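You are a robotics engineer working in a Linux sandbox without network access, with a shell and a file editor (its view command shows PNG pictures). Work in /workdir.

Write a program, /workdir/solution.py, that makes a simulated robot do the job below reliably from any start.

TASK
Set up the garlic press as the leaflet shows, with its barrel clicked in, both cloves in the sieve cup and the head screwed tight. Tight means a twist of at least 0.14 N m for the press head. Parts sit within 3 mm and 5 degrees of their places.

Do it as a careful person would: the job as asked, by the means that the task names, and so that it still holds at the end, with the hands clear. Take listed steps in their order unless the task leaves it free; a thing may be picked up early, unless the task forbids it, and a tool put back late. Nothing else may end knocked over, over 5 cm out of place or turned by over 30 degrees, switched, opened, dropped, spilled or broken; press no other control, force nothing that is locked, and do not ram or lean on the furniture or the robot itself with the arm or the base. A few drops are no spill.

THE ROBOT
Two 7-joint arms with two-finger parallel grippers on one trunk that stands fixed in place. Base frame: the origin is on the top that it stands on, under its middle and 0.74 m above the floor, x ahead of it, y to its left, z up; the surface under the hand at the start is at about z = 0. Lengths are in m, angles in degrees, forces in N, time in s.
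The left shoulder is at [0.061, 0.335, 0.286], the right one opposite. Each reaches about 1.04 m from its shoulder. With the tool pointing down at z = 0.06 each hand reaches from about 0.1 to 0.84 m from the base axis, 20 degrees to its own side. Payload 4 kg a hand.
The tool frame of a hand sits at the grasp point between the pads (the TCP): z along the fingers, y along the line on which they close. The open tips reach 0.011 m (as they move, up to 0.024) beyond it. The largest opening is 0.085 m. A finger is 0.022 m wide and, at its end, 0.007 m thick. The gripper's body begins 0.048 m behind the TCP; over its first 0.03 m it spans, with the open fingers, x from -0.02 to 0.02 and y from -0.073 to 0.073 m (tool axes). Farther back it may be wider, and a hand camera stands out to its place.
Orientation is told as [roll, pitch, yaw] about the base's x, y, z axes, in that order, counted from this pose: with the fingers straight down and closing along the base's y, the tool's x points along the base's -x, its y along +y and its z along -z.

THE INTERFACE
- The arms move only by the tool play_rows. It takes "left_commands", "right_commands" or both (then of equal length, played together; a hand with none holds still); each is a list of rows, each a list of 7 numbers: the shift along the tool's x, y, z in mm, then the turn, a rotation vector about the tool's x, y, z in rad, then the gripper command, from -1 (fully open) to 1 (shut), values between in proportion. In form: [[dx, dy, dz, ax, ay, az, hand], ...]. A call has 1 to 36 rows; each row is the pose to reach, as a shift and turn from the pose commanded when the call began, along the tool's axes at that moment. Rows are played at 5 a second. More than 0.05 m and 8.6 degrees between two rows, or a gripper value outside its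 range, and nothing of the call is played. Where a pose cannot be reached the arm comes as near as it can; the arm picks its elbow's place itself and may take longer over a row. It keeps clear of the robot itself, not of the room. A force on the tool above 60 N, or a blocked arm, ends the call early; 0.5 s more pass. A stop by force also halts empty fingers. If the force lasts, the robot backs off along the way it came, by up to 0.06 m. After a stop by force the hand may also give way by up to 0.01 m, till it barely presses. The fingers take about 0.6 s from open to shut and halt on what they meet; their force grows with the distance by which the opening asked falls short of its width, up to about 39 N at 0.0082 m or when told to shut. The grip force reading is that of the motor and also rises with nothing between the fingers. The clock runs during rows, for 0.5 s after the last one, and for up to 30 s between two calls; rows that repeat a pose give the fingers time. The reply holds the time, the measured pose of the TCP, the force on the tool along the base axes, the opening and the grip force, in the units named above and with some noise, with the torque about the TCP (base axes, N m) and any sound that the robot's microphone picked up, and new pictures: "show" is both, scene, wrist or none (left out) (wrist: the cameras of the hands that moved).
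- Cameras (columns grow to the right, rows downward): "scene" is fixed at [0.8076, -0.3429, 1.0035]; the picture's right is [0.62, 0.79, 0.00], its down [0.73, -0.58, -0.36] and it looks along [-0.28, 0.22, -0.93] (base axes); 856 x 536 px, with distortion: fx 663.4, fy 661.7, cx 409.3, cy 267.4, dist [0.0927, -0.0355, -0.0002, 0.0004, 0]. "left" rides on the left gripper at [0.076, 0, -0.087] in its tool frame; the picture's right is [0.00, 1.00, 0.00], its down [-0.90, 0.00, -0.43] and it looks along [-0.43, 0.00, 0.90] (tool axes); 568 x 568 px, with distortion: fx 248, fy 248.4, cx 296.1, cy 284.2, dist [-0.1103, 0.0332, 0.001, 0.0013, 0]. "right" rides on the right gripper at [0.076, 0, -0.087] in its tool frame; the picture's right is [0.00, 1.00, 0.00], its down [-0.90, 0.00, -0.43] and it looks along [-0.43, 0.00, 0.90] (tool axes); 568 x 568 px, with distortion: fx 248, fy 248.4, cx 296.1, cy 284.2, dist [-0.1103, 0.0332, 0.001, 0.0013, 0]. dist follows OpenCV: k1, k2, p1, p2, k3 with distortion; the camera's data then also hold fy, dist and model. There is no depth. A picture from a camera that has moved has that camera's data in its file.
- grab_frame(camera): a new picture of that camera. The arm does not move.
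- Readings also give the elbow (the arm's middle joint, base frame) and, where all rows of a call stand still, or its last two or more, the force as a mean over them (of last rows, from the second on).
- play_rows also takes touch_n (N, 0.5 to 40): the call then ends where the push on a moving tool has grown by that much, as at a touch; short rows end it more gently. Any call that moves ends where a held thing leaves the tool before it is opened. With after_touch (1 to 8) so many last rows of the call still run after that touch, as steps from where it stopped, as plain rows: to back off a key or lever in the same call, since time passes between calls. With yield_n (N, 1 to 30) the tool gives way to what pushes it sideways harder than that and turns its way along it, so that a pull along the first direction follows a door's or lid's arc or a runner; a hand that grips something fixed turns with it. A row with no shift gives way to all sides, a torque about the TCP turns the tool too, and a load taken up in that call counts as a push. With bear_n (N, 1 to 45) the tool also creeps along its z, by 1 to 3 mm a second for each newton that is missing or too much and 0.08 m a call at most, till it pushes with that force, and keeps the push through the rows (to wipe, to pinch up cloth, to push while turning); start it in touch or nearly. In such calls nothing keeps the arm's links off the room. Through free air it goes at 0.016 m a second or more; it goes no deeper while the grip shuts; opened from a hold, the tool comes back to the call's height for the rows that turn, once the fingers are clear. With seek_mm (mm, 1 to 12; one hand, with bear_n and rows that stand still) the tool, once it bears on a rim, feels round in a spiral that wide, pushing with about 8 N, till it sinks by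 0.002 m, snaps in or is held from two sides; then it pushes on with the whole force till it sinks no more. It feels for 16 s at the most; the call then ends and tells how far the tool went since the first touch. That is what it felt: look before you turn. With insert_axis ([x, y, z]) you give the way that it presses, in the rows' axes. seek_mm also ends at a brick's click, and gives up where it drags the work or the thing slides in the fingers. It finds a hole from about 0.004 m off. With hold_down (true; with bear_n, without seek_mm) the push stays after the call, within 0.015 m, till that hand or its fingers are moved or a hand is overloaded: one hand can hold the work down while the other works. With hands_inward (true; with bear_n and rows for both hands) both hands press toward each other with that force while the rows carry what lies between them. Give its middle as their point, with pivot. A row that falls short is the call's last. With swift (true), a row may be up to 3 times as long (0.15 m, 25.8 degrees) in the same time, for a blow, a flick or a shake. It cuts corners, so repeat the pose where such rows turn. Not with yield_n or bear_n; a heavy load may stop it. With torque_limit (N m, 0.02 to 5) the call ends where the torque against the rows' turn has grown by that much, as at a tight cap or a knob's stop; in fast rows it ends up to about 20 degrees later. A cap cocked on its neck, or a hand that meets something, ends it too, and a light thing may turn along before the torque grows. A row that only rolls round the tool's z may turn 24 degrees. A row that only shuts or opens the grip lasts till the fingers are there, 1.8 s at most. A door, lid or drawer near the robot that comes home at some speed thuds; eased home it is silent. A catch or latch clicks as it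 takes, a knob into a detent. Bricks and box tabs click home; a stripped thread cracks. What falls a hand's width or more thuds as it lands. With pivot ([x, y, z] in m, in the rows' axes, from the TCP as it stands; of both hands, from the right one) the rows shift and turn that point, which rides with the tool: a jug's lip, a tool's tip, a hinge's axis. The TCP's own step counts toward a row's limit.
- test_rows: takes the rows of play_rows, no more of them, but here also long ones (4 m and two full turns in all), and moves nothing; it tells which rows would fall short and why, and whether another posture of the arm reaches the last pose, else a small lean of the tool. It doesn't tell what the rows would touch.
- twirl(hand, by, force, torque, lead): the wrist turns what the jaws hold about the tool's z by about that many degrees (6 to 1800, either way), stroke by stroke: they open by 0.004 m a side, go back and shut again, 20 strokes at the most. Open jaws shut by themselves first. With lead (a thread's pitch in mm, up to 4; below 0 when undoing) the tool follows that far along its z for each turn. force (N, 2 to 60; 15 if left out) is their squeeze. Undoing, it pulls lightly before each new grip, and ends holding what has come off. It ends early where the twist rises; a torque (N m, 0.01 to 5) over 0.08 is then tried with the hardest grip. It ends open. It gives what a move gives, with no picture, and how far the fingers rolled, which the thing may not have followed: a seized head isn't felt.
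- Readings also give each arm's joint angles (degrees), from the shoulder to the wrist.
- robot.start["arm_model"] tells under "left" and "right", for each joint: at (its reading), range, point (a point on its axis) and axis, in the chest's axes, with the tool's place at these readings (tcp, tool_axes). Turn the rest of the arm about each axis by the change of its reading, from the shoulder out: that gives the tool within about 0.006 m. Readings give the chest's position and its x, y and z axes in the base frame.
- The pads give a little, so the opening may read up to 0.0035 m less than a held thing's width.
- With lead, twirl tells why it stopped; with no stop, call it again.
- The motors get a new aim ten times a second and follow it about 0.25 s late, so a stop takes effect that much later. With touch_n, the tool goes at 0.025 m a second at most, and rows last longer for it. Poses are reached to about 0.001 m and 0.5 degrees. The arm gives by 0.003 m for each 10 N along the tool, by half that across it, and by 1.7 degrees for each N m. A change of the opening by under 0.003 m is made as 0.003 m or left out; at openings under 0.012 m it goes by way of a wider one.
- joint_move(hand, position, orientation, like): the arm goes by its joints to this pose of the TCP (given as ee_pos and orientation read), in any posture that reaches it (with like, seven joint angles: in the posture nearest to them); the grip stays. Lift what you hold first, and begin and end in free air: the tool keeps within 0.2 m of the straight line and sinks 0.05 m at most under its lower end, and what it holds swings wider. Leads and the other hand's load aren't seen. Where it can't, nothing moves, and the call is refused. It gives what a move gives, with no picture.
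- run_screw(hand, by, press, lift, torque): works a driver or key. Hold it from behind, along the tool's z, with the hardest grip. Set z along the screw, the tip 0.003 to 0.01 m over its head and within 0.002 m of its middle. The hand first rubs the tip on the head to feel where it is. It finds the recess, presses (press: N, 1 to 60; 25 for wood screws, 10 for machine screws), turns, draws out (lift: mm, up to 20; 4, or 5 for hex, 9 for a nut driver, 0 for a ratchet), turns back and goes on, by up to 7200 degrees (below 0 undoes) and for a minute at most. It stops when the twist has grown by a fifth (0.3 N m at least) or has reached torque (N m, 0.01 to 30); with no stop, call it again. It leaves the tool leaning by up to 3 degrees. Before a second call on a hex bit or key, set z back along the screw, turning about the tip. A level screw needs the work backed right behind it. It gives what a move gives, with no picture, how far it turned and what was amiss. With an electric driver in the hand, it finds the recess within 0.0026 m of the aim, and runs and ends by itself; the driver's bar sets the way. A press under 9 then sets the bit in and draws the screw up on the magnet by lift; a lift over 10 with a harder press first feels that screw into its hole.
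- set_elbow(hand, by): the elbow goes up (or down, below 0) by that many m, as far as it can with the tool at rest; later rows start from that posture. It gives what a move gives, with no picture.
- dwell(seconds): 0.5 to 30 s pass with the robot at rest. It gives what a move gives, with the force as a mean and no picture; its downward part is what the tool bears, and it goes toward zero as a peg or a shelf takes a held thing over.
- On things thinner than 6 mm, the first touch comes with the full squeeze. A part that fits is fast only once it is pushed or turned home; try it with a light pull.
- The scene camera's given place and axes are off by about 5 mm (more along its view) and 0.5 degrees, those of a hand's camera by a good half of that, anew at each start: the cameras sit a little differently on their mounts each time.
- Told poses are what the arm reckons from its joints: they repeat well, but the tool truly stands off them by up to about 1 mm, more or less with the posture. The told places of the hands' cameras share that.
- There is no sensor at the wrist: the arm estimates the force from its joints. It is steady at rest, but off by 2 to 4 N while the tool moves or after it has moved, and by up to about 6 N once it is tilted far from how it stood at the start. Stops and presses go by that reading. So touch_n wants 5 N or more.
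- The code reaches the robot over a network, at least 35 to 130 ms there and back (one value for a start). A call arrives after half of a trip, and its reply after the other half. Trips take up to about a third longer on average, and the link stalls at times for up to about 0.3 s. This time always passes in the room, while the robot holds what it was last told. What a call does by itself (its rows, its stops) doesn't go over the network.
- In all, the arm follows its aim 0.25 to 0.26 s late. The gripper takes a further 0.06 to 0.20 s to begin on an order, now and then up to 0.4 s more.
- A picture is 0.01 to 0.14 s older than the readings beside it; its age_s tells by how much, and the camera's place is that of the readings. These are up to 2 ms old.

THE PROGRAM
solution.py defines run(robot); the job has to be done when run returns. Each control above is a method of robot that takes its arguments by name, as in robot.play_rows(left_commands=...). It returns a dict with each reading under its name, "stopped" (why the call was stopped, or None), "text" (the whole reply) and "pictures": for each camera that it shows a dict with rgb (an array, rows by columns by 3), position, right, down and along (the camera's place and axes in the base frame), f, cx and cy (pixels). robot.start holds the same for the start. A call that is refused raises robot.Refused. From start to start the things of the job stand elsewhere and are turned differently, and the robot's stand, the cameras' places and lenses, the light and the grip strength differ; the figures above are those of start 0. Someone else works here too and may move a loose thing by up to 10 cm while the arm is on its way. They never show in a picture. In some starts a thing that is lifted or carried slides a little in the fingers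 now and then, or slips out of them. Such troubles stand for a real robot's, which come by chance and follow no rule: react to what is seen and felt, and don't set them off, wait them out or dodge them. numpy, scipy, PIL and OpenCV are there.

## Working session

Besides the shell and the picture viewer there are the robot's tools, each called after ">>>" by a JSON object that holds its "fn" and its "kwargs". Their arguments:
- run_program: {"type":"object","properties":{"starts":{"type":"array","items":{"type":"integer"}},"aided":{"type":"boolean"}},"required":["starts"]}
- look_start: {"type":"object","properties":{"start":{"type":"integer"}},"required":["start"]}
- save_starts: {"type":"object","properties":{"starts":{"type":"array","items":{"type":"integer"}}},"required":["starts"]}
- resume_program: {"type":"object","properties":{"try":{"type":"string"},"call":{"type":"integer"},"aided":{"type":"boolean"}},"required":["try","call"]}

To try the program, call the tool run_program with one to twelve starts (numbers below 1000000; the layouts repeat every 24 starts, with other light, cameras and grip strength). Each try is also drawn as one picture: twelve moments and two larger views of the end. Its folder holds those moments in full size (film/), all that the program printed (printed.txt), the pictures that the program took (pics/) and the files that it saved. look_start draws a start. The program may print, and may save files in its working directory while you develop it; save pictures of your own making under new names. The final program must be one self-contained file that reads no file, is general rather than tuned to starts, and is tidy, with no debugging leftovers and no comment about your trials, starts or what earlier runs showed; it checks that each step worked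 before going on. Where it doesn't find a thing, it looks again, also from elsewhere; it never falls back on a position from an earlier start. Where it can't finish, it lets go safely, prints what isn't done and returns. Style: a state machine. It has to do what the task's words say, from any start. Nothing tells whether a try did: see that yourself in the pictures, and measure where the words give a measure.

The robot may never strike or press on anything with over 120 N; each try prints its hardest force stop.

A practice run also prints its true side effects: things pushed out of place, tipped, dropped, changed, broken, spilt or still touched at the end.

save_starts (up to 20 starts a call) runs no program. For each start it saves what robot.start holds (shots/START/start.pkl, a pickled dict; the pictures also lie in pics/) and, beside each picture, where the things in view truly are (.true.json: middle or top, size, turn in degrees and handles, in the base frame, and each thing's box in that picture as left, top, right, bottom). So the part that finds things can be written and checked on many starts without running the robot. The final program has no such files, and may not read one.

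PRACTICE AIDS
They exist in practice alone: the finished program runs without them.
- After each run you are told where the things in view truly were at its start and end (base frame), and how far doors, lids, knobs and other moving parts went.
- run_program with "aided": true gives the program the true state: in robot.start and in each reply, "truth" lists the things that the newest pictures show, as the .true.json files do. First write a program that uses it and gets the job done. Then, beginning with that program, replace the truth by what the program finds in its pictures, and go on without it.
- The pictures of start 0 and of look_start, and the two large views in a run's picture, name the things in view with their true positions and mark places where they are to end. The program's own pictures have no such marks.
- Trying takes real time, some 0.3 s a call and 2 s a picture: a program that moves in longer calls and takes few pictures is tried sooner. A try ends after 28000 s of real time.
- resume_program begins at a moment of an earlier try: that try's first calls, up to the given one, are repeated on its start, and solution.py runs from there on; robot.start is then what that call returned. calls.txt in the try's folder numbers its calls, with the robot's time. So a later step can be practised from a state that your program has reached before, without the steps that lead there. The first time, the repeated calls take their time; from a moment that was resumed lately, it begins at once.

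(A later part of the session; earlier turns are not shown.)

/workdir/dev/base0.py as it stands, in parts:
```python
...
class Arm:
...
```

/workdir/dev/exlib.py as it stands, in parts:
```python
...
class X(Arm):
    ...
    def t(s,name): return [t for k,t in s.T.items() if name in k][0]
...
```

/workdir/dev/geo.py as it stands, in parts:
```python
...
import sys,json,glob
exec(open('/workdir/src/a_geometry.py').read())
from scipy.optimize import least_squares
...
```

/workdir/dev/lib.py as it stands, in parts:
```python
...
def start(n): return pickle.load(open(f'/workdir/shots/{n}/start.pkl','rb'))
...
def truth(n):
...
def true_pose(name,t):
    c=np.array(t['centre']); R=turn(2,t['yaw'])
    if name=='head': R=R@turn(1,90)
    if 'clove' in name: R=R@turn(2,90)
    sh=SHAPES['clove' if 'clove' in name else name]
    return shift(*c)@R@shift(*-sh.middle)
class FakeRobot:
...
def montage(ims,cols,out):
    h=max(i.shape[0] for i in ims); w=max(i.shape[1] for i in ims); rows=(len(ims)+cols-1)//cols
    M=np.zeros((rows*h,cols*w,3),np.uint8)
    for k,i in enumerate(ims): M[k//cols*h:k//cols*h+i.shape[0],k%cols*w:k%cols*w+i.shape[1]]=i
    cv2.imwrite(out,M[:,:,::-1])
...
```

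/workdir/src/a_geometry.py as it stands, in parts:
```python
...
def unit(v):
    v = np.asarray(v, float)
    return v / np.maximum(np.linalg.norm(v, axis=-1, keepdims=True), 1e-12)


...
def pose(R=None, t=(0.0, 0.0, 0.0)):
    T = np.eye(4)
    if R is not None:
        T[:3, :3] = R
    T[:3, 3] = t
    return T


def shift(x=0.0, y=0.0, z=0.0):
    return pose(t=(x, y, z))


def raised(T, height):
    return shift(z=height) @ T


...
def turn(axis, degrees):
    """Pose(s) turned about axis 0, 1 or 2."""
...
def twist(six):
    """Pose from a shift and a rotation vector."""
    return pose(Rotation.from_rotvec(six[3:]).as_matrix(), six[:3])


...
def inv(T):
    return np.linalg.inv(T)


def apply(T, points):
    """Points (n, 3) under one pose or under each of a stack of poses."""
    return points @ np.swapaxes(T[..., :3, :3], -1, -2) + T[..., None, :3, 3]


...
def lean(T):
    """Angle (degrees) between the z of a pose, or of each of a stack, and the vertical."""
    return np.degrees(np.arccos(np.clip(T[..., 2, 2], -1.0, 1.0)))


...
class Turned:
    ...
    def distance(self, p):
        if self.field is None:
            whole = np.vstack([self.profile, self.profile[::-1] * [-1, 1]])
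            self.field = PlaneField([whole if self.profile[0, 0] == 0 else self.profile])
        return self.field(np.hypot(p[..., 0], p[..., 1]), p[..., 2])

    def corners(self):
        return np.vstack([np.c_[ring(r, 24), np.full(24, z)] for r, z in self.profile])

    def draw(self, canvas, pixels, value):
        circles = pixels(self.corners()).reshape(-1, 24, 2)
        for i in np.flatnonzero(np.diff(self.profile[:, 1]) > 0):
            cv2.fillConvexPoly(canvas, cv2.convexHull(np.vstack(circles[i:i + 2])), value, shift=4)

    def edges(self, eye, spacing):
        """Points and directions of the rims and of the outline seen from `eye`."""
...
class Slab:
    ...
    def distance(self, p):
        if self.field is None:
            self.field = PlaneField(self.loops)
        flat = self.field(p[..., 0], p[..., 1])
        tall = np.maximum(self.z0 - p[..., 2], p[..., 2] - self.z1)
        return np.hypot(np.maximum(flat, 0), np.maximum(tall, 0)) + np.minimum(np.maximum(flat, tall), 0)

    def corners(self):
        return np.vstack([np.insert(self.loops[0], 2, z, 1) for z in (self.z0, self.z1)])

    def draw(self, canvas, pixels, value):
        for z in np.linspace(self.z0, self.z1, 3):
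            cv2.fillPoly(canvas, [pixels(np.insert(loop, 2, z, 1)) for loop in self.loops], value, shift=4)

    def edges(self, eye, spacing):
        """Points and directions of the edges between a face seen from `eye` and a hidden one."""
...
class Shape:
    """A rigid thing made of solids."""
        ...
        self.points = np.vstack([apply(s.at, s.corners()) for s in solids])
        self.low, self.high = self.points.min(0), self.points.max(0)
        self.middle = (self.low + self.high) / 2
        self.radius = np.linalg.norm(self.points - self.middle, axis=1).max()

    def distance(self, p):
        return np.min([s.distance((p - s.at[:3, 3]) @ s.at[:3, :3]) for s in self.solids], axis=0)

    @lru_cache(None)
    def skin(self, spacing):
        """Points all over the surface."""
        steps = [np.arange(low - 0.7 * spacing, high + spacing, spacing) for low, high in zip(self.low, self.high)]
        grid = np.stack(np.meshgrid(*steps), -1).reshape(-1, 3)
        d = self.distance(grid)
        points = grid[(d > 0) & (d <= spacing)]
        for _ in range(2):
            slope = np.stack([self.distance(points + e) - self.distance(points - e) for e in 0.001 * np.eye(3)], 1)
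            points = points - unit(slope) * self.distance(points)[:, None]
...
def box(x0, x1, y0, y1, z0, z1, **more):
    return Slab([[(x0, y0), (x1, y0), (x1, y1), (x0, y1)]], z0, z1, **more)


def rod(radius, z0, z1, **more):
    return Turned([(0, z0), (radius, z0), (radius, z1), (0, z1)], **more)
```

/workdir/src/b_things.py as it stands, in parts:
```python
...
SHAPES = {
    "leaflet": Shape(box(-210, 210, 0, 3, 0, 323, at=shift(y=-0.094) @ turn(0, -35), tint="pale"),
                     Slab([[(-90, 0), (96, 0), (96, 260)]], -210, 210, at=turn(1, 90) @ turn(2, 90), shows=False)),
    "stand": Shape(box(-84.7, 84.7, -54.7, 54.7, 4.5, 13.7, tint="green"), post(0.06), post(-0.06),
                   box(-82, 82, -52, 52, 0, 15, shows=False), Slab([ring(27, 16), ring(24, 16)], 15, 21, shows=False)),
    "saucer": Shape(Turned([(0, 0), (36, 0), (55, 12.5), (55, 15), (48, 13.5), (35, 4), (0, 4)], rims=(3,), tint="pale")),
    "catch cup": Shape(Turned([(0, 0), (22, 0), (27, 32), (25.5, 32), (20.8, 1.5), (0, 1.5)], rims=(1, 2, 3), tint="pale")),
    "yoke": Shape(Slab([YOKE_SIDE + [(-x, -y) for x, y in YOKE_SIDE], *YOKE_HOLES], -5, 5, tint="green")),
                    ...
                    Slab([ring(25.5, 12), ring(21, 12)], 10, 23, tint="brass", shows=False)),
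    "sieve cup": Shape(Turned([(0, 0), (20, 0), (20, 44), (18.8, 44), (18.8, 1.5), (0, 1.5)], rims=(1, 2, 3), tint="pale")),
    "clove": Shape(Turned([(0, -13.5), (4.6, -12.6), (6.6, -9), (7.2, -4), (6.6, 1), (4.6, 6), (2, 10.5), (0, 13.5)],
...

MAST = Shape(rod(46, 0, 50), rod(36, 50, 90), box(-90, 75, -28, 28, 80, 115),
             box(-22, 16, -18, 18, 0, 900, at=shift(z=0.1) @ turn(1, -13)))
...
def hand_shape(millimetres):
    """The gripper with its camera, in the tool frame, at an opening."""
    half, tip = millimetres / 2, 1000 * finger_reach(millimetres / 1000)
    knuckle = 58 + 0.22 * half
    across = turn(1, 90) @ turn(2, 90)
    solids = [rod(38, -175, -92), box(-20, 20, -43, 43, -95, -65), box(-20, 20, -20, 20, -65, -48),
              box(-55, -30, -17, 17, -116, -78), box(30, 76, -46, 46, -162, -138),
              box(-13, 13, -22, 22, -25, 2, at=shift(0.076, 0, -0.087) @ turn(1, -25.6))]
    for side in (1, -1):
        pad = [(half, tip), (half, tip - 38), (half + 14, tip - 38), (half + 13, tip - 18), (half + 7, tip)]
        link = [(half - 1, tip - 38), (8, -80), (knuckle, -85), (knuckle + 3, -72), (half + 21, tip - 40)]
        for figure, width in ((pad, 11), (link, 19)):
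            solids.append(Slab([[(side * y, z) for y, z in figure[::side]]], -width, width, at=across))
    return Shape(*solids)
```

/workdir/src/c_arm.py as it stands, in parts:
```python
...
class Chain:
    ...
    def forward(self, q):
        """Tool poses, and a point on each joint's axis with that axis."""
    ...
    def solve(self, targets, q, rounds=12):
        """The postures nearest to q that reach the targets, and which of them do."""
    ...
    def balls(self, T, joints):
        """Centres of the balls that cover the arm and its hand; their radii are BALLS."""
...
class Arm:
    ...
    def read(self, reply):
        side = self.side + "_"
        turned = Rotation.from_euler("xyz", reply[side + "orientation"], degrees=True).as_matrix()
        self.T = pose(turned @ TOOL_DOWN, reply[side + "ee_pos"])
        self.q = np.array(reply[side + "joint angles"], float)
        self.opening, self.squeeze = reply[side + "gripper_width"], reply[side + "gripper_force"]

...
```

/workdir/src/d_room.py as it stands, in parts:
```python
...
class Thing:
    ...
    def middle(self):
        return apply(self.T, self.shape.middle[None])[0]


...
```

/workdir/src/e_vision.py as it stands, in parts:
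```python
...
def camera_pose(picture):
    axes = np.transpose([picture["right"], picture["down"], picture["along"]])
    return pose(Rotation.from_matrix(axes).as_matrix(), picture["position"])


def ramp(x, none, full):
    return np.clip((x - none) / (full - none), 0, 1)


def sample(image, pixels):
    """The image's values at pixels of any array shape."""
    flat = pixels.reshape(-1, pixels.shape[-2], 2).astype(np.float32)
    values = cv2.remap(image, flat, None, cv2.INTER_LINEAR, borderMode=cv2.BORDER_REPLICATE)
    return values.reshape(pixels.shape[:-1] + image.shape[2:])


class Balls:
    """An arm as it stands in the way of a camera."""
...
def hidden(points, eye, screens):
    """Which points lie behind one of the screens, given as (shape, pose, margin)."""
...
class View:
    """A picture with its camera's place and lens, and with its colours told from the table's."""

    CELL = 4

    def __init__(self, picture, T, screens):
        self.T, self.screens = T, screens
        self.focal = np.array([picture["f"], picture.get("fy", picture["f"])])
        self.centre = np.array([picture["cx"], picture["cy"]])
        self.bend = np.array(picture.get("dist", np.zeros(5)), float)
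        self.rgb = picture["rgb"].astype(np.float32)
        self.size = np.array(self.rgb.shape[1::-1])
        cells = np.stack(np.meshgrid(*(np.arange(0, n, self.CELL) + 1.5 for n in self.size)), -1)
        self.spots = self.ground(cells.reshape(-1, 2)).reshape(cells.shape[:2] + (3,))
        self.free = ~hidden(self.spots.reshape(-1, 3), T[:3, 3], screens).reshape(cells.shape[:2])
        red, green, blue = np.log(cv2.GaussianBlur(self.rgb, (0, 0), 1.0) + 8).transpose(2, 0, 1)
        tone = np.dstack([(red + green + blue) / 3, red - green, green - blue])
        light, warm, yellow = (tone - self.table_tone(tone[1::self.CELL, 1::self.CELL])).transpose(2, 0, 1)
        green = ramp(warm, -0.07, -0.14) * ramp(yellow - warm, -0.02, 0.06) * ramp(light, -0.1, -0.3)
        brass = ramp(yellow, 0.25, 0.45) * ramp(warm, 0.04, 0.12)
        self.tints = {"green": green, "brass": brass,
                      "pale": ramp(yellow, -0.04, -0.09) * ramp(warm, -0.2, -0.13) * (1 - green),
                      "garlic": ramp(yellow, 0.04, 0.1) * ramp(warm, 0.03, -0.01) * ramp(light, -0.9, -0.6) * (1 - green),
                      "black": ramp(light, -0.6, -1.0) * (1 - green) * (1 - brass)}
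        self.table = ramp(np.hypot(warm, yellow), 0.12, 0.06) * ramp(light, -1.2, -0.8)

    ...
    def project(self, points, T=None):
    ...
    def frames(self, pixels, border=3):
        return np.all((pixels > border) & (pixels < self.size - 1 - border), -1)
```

View /workdir/tmp/m1.png

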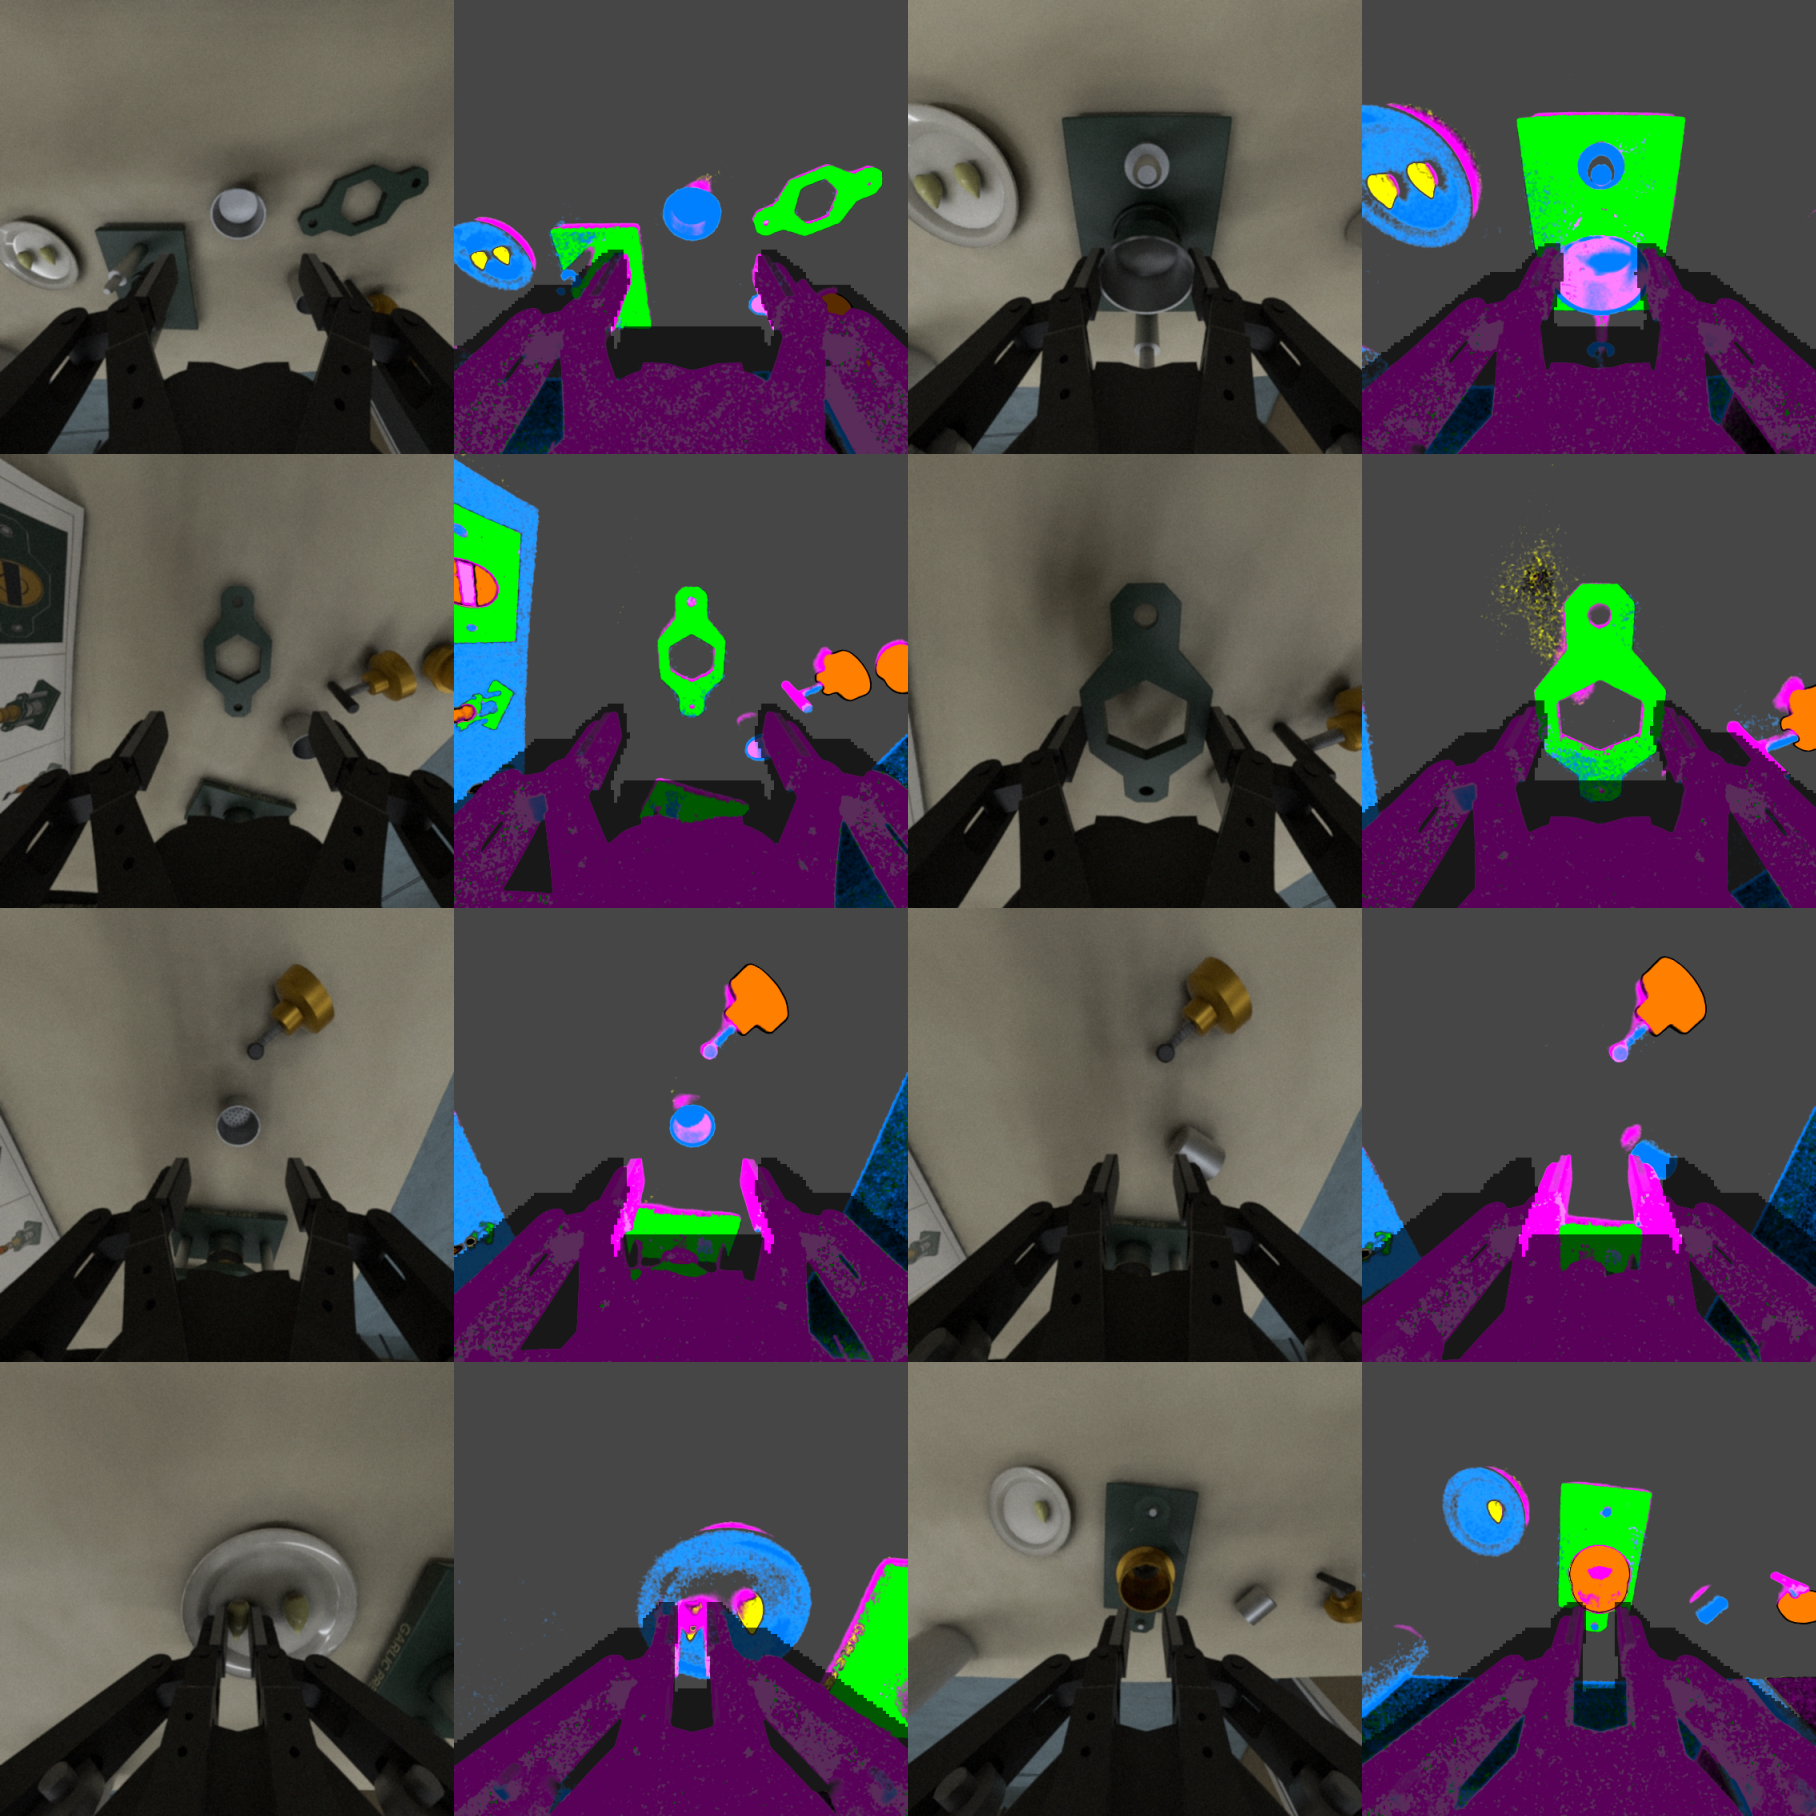

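```bash
cd /workdir; python - <<'E'
import re
p='src/b_things.py'; s=open(p).read()
s=s.replace('''solids = [rod(38, -175, -92), box(-20, 20, -43, 43, -95, -65), box(-20, 20, -20, 20, -65, -48),''','''solids = [rod(38, -175, -92), box(-20, 20, -43, 43, -95, -65), box(-20, 20, -20, 20, -65, -56),''')
s=s.replace('''(20.8, 1.5), (0, 1.5)], rims=(1, 2, 3), tint="pale"''','''(20.8, 1.5), (0, 1.5)], rims=(1, 2, 3, 4), tint="pale"''')
s=s.replace('''(18.8, 1.5), (0, 1.5)], rims=(1, 2, 3), tint="pale"''','''(18.8, 1.5), (0, 1.5)], rims=(1, 2, 3, 4), tint="pale"''')
s=s.replace('''MAST = Shape(''','''# The ways in which a thing can rest on the table, the usual one first, each with the
# turn about the vertical (degrees) after which it looks the same again.
FLAT, OVER = np.eye(4), turn(1, 180)
RESTS = {"leaflet": [(FLAT, 360)], "stand": [(FLAT, 180)], "saucer": [(FLAT, 0)], "yoke": [(FLAT, 180)],
         "clove": [(FLAT, 360)], "catch cup": [(FLAT, 0), (turn(1, 81.1), 360), (OVER, 0)],
         "sieve cup": [(FLAT, 0), (turn(1, 90), 360), (OVER, 0)],
         "barrel": [(FLAT, 0), (turn(1, 100.2), 360), (turn(1, 73.1), 360), (OVER, 0)],
         "head": [(turn(1, 90), 360), (turn(0, 112), 360), (FLAT, 180)]}

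MAST = Shape(''')
open(p,'w').write(s)
p='src/a_geometry.py'; s=open(p).read()
s=s.replace('''    def draw(self, canvas, pixels, value):
        circles = pixels(self.corners()).reshape(-1, 24, 2)
        for i in np.flatnonzero(np.diff(self.profile[:, 1]) > 0):
            cv2.fillConvexPoly(canvas, cv2.convexHull(np.vstack(circles[i:i + 2])), value, shift=4)

''','')
s=s.replace('''    def draw(self, canvas, pixels, value):
        for z in np.linspace(self.z0, self.z1, 3):
            cv2.fillPoly(canvas, [pixels(np.insert(loop, 2, z, 1)) for loop in self.loops], value, shift=4)

''','')
s=s.replace('''    @lru_cache(None)
    def skin(''','''    def resting(self, R, place, height=0.0):
        """The pose, turned as R, with the middle over a place and the lowest point at a height."""
        T = shift(*place[:2]) @ R @ shift(*-self.middle)
        return raised(T, height - apply(T, self.points)[:, 2].min())

    @lru_cache(None)
    def skin(''')
open(p,'w').write(s)
E
cat >> src/e_vision.py <<'E'

    def open_at(self, pixels):
        """Which pixels lie in the picture and show the table or something on it."""
        cells = np.clip(pixels // self.CELL, 0, np.array(self.free.shape[::-1]) - 1).astype(int)
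        return self.frames(pixels) & self.free[cells[..., 1], cells[..., 0]]

    def scale(self, point):
        """Pixels for each metre at a point."""
        return self.focal[0] / np.linalg.norm(point - self.T[:3, 3])

    def across(self, points, directions, T=None):
        """The pixels of edge points and the edges' normals there."""
        pixels = self.project(points, T)
        return pixels, unit(self.project(points + 0.0005 * directions, T) - pixels)[:, ::-1] * [-1, 1]

    def nearest_edges(self, pixels, normals, reach):
        """For each pixel, how far along its normal the likeliest edge lies, and how clear (0 to 1) it is."""
        steps = np.arange(-reach - 1, reach + 1.1, 0.5)
        line = pixels[:, None] + steps[:, None] * normals[:, None]
        beside = 1.2 * normals[:, None, ::-1] * [-1, 1]
        values = sum(sample(self.detail, line + k * beside) for k in (-1, 0, 1)) / 3
        slope = np.linalg.norm(values[:, 2:] - values[:, :-2], axis=2)
        before, here, after = slope[:, :-2], slope[:, 1:-1], slope[:, 2:]
        clear = here ** 2 / (here ** 2 + self.FAINT ** 2) * ((here >= before) & (here > after))
        best = np.arange(len(pixels)), np.argmax(clear * here ** 0.25 * np.exp(-(steps[2:-2] / reach) ** 2), 1)
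        between_steps = 0.25 * (after - before)[best] / np.maximum((2 * here - before - after)[best], 1e-6)
        return steps[2:-2][best[1]] + np.clip(between_steps, -0.25, 0.25), clear[best]

    @lru_cache(8)
    def grain(self, blur):
        """The edges at a coarseness: their clearness times the cosine and sine of twice their angle."""
        smooth = cv2.GaussianBlur(self.detail, (0, 0), blur / 2)
        dx, dy = (cv2.Sobel(smooth, -1, *order, scale=max(1, blur / 2) / 8) for order in ((1, 0), (0, 1)))
        doubled = np.dstack([dx * dx - dy * dy, 2 * dx * dy]).reshape(*dx.shape[:2], 2, -1).sum(3)
        return doubled / (np.linalg.norm(doubled, axis=2, keepdims=True) + (1.5 * self.FAINT) ** 2)


# ----------------------------------------------------------------------------
# Measuring and finding things
# ----------------------------------------------------------------------------

Fit = namedtuple("Fit", "T match seen merit")
ON_TABLE = np.array([0.02, 0.02, 0.0007, 0.004, 0.004, 0.3])


def outline(view, parts, T, screens=()):
    """The edges of rigidly joined parts, given as (shape, pose), that a view shows: points and
    directions in the frame T, and what share of the edges facing the camera they are."""
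    eye = apply(inv(T), view.T[None, :3, 3])[0]
    spacing = max(3 / view.scale(T[:3, 3]), parts[0][0].radius / 40)
    lines = []
    for number, (shape, at) in enumerate(parts):
        points, directions = shape.edges(apply(inv(at), eye[None])[0], spacing)
        points = apply(at, points)
        seen = ~hidden(points, eye, [(*part, 0.0) for part in parts[:number] + parts[number + 1:]])
        lines.append((points[seen], directions[seen] @ at[:3, :3].T))
    points, directions = (np.vstack(column) for column in zip(*lines))
    placed = apply(T, points)
    seen = view.frames(view.project(placed)) & ~hidden(placed, view.T[:3, 3], [*view.screens, *screens])
    return points[seen], directions[seen], seen.mean(), spacing


def fit(views, parts, T, spread=ON_TABLE, about=None, screens=(), reach=8, play=np.zeros(6)):
    """Move the pose T till the parts' edges lie on those in the views. `spread` says how far
    it may go along and about the axes of the frame `about`; `play` says the same of the
    camera on its mount. Returns the fit and the camera's correction."""
    about = shift(*apply(T, parts[0][0].middle[None])[0]) if about is None else about
    limits = np.r_[spread, play]
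    unknown = np.flatnonzero(limits)
    x = np.zeros(12)

    def placed(x):
        return about @ twist(x[:6]) @ inv(about) @ T

    reaches = [reach, reach, max(3, reach * 0.7), max(3, reach * 0.45), 3, 2, 2, 1.5]
    for round_, reach in enumerate(reaches):
        if round_ % 3 == 0:
            lines = [outline(view, parts, placed(x), screens) for view in views]
            if min(len(line[0]) for line in lines) < 6:
                return Fit(T, 0.0, 0.0, 0.0), np.eye(4)
        nudged = [x + 1e-5 * np.eye(12)[i] for i in unknown]
        slopes, misses, clear = [], [], []
        for view, (points, directions, _, _) in zip(views, lines):
            now = placed(x)
            pixels, normals = view.across(apply(now, points), directions @ now[:3, :3].T, view.T @ twist(x[6:]))
            moved = np.array([view.project(apply(placed(y), points), view.T @ twist(y[6:])) for y in nudged])
            slopes.append(np.sum((moved - pixels) * normals, 2).T / 1e-5 * limits[unknown])
            for column, values in zip((misses, clear), view.nearest_edges(pixels, normals, reach)):
                column.append(values)
        slopes, misses, clear = (np.concatenate(column) for column in (slopes, misses, clear))
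        step, off = np.zeros(len(unknown)), x[unknown] / limits[unknown]
        for _ in range(4):
            weights = clear / (1 + ((misses - slopes @ step) / (0.35 * reach)) ** 2) ** 2 / reach ** 2
            step = np.linalg.solve((slopes.T * weights) @ slopes + np.eye(len(unknown)), slopes.T @ (weights * misses) - off)
        x[unknown] += step * limits[unknown]
    support = clear * ramp(np.abs(misses), 1.6, 0.8)
    merit = np.sum(support - 0.35) * lines[0][3] / parts[0][0].radius
    return Fit(placed(x), support.mean(), min(line[2] for line in lines), merit), twist(x[6:])


def seeds(view, shape, tint, area, height, count):
    """The places in an area that look most like a patch of this tint and size on the table."""
    cell = max(0.002, shape.radius / 8)
    xs, ys = (np.arange(low, high, cell) for low, high in zip(*area))
    grid = np.stack(np.meshgrid(xs, ys, [height + np.min(shape.high - shape.low) / 2]), -1)[:, :, 0]
    pixels = view.project(grid)
    free = view.open_at(pixels) & ((grid - view.T[:3, 3]) @ view.T[:3, 2] > 0.02)
    inside, width = sample(view.tints[tint], pixels) * free, shape.radius / cell
    promise = cv2.GaussianBlur(inside, (0, 0), 0.4 * width) - 1.2 * cv2.GaussianBlur(inside, (0, 0), 1.3 * width)
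    promise *= cv2.GaussianBlur(sample(view.table, pixels) * free + 0.15, (0, 0), 1.3 * width)
    peaks = (promise > 0.015) & (promise >= cv2.dilate(promise, np.ones((int(width) + 1,) * 2)))
    return grid[peaks][np.argsort(-promise[peaks])[:count]]


@lru_cache(None)
def painted(shape):
    """Points on the shape where it has its main tint."""
    points = shape.skin(shape.radius / 7)
    main = shape.solids[0]
    points = points[main.distance(apply(inv(main.at), points)) < 0.001]
    return points[np.linspace(0, len(points) - 1, 50).astype(int)]


def fill(view, shape, T, shifts=np.zeros((1, 3))):
    """What share of a shape's visible part has its tint, for each shift of its pose."""
    pixels = view.project(apply(T, painted(shape)) + shifts[:, None])
    free = view.open_at(pixels)
    return np.sum(sample(view.tints[shape.solids[0].tint], pixels) * free, 1) / np.maximum(free.sum(1), 20)


def recognise(view, kind, place, height=0.0, screens=()):
    """The best fit of a thing of this kind that rests near a place."""
    shape = SHAPES[kind]
    step = max(shape.radius / 14, 1.2 / view.scale(place))
    offsets = step * np.arange(-round(0.6 * shape.radius / step), round(0.6 * shape.radius / step) + 1)
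    shifts = np.stack(np.meshgrid(offsets, offsets, [0]), -1).reshape(-1, 3)
    grain = view.grain(round(1.5 * step * view.scale(place)))
    guesses = []
    for number, (R, period) in enumerate(RESTS[kind]):
        tries = []
        for yaw in np.arange(0, max(period, 1), 10 if shape.radius > 0.06 else 15):
            T = shape.resting(turn(2, yaw) @ R, place, height)
            points, directions = shape.edges(apply(inv(T), view.T[None, :3, 3])[0], 2 * step)
            points = apply(T, points)
            x, y = view.across(points, directions @ T[:3, :3].T)[1].T
            pixels = view.project(points + shifts[:, None])
            free = view.open_at(pixels)
            along = np.sum(sample(grain, pixels) * np.c_[x * x - y * y, 2 * x * y], 2)
            score = np.sum(along * free, 1) / np.maximum(free.sum(1), 0.6 * len(points)) * (0.3 + fill(view, shape, T, shifts))
            tries.append((score.max(), shift(*shifts[score.argmax()]) @ T))
        guesses += [(score, number, T) for score, T in sorted(tries, key=lambda t: -t[0])[:2]]
    best = Fit(None, 0.0, 0.0, 0.0)
    for score, number, T in guesses:
        if score > 0.6 * max(guess[0] for guess in guesses):
            found = fit([view], [(shape, FLAT)], T, screens=screens, reach=max(3, 2 * step * view.scale(place)))[0]
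            found = found._replace(merit=found.merit * (0.3 + fill(view, shape, found.T)[0]) * (0.9 if number else 1))
            best = max(best, found, key=lambda f: f.merit)
    return best
E
python - <<'E'
p='/workdir/src/e_vision.py'; s=open(p).read()
s=s.replace('''    CELL = 4
''','''    CELL = 4
    FAINT = 0.03
''')
s=s.replace('''        self.table = ramp(np.hypot''','''        red, green, blue = np.log(cv2.GaussianBlur(self.rgb, (0, 0), 0.7) + 30).transpose(2, 0, 1)
        self.detail = np.dstack([(red + green + blue) / 3, red - green, green - blue])
        self.table = ramp(np.hypot''')
open(p,'w').write(s)
E
cat >> dev/lib.py <<'E'
def overlay(im,v,shape,T,col=(255,0,0),k=1):
    P,D,_,_=outline(v,[(shape,FLAT)],T)
    for u in v.project(apply(T,P)): cv2.circle(im,tuple(np.round((u*k+(k-1)/2)*16).astype(int)),8 if k==1 else 14,col,-1,cv2.LINE_AA,4)
def robot_screens(st,cam):
    rb=FakeRobot(st); arms=[Arm(rb,s,None) for s in('left','right')]
    screens=[(MAST,np.eye(4),0.01)]
    for a in arms:
        b=a.chain.balls(*a.chain.forward(a.q[None])[:2])[0]; b=np.vstack([b[0]*[1,1,0.2],b]); B=np.r_[0.055,BALLS]
        if a.side==cam: screens+=[(Balls(b[:LINKS],B[:LINKS]),np.eye(4),0.005),(hand_shape(85),a.T,0.002)]
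        else: screens.append((Balls(b,B),np.eye(4),0.005))
    return screens
E
cat > dev/t_find.py <<'E'
from lib import *
ims=[]; cam=sys.argv[1]
AREA=np.array([(-0.05,-0.6),(1.05,0.6)])
for n in map(int,sys.argv[2:]):
    st=start(n); tr=truth(n); p=st['pictures'][cam]
    screens=robot_screens(st,cam); t0=time.time()
    im=p['rgb'].copy()
    v=View(p,camera_pose(p),screens)
    for kind in ['leaflet','stand','yoke','saucer','catch cup','sieve cup','barrel','head']:
        sh=SHAPES[kind]; t=time.time()
        S=seeds(v,sh,sh.solids[0].tint,AREA,0,4)
        fits=[recognise(v,kind,s) for s in S]
        fits=sorted([f for f in fits if f.T is not None],key=lambda f:-f.merit)
        TT=true_pose(kind,tr[kind]) if kind in tr else None
        def d(f): return np.linalg.norm(apply(f.T,sh.middle[None])[0]-tr[kind]['centre'])*1000 if kind in tr else -1
        print(n,f'{kind:10s} {time.time()-t:.1f}s',' | '.join(f'{d(f):4.0f}mm lean{lean(f.T):4.0f} m{f.match:.2f} s{f.seen:.2f} M{f.merit:5.1f} f{fill(v,sh,f.T)[0]:.2f}' for f in fits))
        if fits: overlay(im,v,sh,fits[0].T)
        if kind=='leaflet' and TT is not None: v=View(p,camera_pose(p),screens+[(sh,TT,0.01)])
    ims.append(im)
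montage(ims,2,'/workdir/tmp/m1.png')
E
cd dev; python t_find.py scene 0 1 2 5 9 28
```

```text
0 leaflet    1.3s 
0 stand      2.1s   16mm lean   0 m0.84 s1.00 M  2.8 f0.34 |  580mm lean   0 m0.67 s0.24 M  0.5 f0.35 |  261mm lean   0 m0.35 s0.79 M  0.0 f0.24
0 yoke       1.0s   16mm lean   0 m0.94 s1.00 M  4.5 f0.67 |  182mm lean   0 m0.41 s1.00 M  0.5 f0.86
0 saucer     0.3s   20mm lean   0 m0.64 s0.78 M  1.2 f0.54
0 catch cup  1.7s   17mm lean   0 m0.85 s1.00 M  9.8 f0.90 |  277mm lean 180 m0.62 s1.00 M  2.3 f0.49 |  205mm lean  81 m0.48 s1.00 M  1.6 f0.67 |  218mm lean 180 m0.52 s0.93 M  1.0 f0.44
0 sieve cup  1.6s   16mm lean   0 m0.84 s1.00 M  8.1 f0.80 |  249mm lean   0 m0.56 s1.00 M  4.0 f1.00 |  461mm lean  90 m0.49 s1.00 M  1.7 f0.64 |  461mm lean  90 m0.48 s1.00 M  1.3 f0.51
0 barrel     1.9s   15mm lean   0 m0.78 s1.00 M  7.7 f0.81 |  204mm lean 180 m0.39 s1.00 M  0.3 f0.30
0 head       2.2s   14mm lean  90 m0.69 s1.00 M  4.1 f0.68 |  198mm lean   0 m0.55 s1.00 M  2.0 f0.70
1 leaflet    1.1s  789mm lean   0 m0.56 s0.57 M  0.7 f0.80 |   13mm lean   0 m0.66 s0.64 M  0.7 f0.83
1 stand      1.0s    4mm lean   0 m0.88 s1.00 M  2.9 f0.29
1 yoke       0.6s    6mm lean   0 m0.95 s1.00 M  4.3 f0.61
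1 saucer     0.2s    4mm lean   0 m0.90 s1.00 M  3.3 f0.62 |  808mm lean   0 m0.36 s0.53 M  0.0 f0.78
1 catch cup  1.3s    6mm lean   0 m0.84 s1.00 M  7.4 f0.66 |  392mm lean   0 m0.51 s1.00 M  2.1 f0.47 |  223mm lean  81 m0.46 s1.00 M  1.6 f0.73 |  193mm lean  81 m0.40 s1.00 M  0.4 f0.70
1 sieve cup  1.1s    6mm lean   0 m0.78 s1.00 M  6.1 f0.65 |  391mm lean  90 m0.56 s1.00 M  3.0 f0.87 |  609mm lean  90 m0.48 s1.00 M  1.7 f0.80 |  595mm lean  90 m0.41 s1.00 M  0.5 f0.73
1 barrel     1.8s    4mm lean   0 m0.79 s1.00 M  8.6 f0.86 |  114mm lean 100 m0.40 s1.00 M  0.5 f0.37
1 head       2.3s    5mm lean  90 m0.83 s1.00 M  5.7 f0.67 |  125mm lean   0 m0.60 s1.00 M  2.8 f0.74
2 leaflet    1.3s  931mm lean   0 m0.61 s0.56 M  1.0 f0.95 |  144mm lean   0 m0.68 s0.66 M  0.4 f0.51
2 stand      1.4s    7mm lean   0 m0.88 s1.00 M  2.7 f0.24 |  678mm lean   0 m0.38 s0.60 M  0.1 f0.19
2 yoke       0.7s    7mm lean   0 m0.95 s1.00 M  4.2 f0.60 |  284mm lean   0 m0.37 s1.00 M  0.2 f0.88
2 saucer     0.2s    8mm lean   0 m0.71 s1.00 M  1.6 f0.37
2 catch cup  1.2s    8mm lean   0 m0.83 s1.00 M  7.7 f0.69 |  424mm lean   0 m0.53 s1.00 M  2.0 f0.36 |  113mm lean  81 m0.58 s1.00 M  1.9 f0.58 |  543mm lean  81 m0.51 s1.00 M  1.7 f0.51
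2 sieve cup  1.1s    7mm lean   0 m0.83 s1.00 M  7.2 f0.69 |  416mm lean   0 m0.53 s1.00 M  3.3 f0.96 |  968mm lean  90 m0.60 s1.00 M  2.0 f0.34 |  486mm lean  90 m0.57 s1.00 M  2.0 f0.43
2 barrel     0.9s    7mm lean   0 m0.75 s1.00 M  8.2 f0.87
2 head       1.0s  312mm lean   0 m0.83 s1.00 M  5.2 f0.71
5 leaflet    0.6s   62mm lean   0 m0.48 s0.77 M  0.7 f0.88
5 stand      0.6s    9mm lean   0 m0.86 s1.00 M  3.0 f0.35
5 yoke       0.7s   10mm lean   0 m0.94 s1.00 M  4.3 f0.66 |  166mm lean   0 m0.36 s1.00 M  0.1 f0.86
5 saucer     0.2s    9mm lean   0 m0.73 s1.00 M  2.2 f0.62 |  257mm lean   0 m0.40 s1.00 M  0.1 f0.00
5 catch cup  1.7s    9mm lean   0 m0.80 s1.00 M  8.2 f0.97 |  143mm lean  81 m0.52 s1.00 M  1.9 f0.85 |   94mm lean  81 m0.46 s1.00 M  1.5 f0.69 |  514mm lean  81 m0.45 s1.00 M  0.8 f0.24
5 sieve cup  1.5s  488mm lean   0 m0.64 s1.00 M  5.4 f0.97 |   10mm lean   0 m0.77 s1.00 M  3.9 f0.35 |  568mm lean  90 m0.54 s1.00 M  2.2 f0.61 |  578mm lean  90 m0.48 s1.00 M  1.3 f0.68
5 barrel     2.2s    8mm lean   0 m0.78 s1.00 M  7.5 f0.83 |  321mm lean   0 m0.43 s1.00 M  0.9 f0.38
5 head       2.2s   11mm lean  90 m0.72 s1.00 M  3.9 f0.53 |  345mm lean   0 m0.57 s1.00 M  2.6 f0.77
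9 leaflet    0.6s  139mm lean   0 m0.99 s0.68 M  0.9 f0.87
9 stand      1.0s    6mm lean   0 m0.88 s1.00 M  3.5 f0.42
9 yoke       0.7s    5mm lean   0 m0.96 s1.00 M  4.7 f0.71
9 saucer     0.2s    8mm lean   0 m0.68 s1.00 M  1.9 f0.59 |  223mm lean   0 m0.37 s1.00 M  0.0 f0.05
9 catch cup  1.7s    6mm lean   0 m0.87 s0.55 M  6.1 f1.00 |  247mm lean  81 m0.52 s1.00 M  1.8 f0.77 |  286mm lean  81 m0.52 s1.00 M  1.7 f0.41 |  248mm lean   0 m0.45 s1.00 M  1.4 f0.59
9 sieve cup  1.5s  302mm lean   0 m0.79 s0.49 M  4.2 f1.00 |    6mm lean   0 m0.75 s1.00 M  3.8 f0.37 |  171mm lean  90 m0.58 s1.00 M  2.5 f0.62 |  221mm lean  90 m0.52 s1.00 M  1.6 f0.52
9 barrel     1.9s    4mm lean   0 m0.79 s1.00 M  8.0 f0.82 |  257mm lean 100 m0.38 s1.00 M  0.2 f0.34
9 head       2.3s    5mm lean  90 m0.63 s1.00 M  3.5 f0.66 |  230mm lean   0 m0.51 s1.00 M  1.9 f0.84
28 leaflet    0.6s   14mm lean   0 m0.64 s0.70 M  1.0 f0.55
28 stand      0.9s    7mm lean   0 m0.84 s0.69 M  2.7 f0.57 |  118mm lean   0 m0.36 s1.00 M  0.1 f0.28
28 yoke       0.7s    8mm lean   0 m0.96 s1.00 M  4.1 f0.67 |  219mm lean   0 m0.44 s0.67 M  0.5 f0.92
28 saucer     0.3s   11mm lean   0 m0.94 s0.67 M  2.4 f0.64
28 catch cup  1.7s    8mm lean   0 m0.79 s1.00 M  6.3 f0.59 |  261mm lean  81 m0.56 s1.00 M  0.8 f0.02 |  257mm lean  81 m0.41 s1.00 M  0.8 f0.65 |  276mm lean  81 m0.39 s1.00 M  0.6 f0.77
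28 sieve cup  1.6s  277mm lean  90 m0.49 s1.00 M  1.7 f0.79 |  328mm lean  90 m0.50 s0.82 M  1.7 f0.76 |  303mm lean  90 m0.44 s1.00 M  1.2 f0.84 |  148mm lean  90 m0.47 s1.00 M  0.5 f0.00
28 barrel     1.0s    9mm lean   0 m0.92 s0.59 M  6.1 f0.78
28 head       1.3s  189mm lean 112 m0.64 s0.61 M  1.4 f0.76
```

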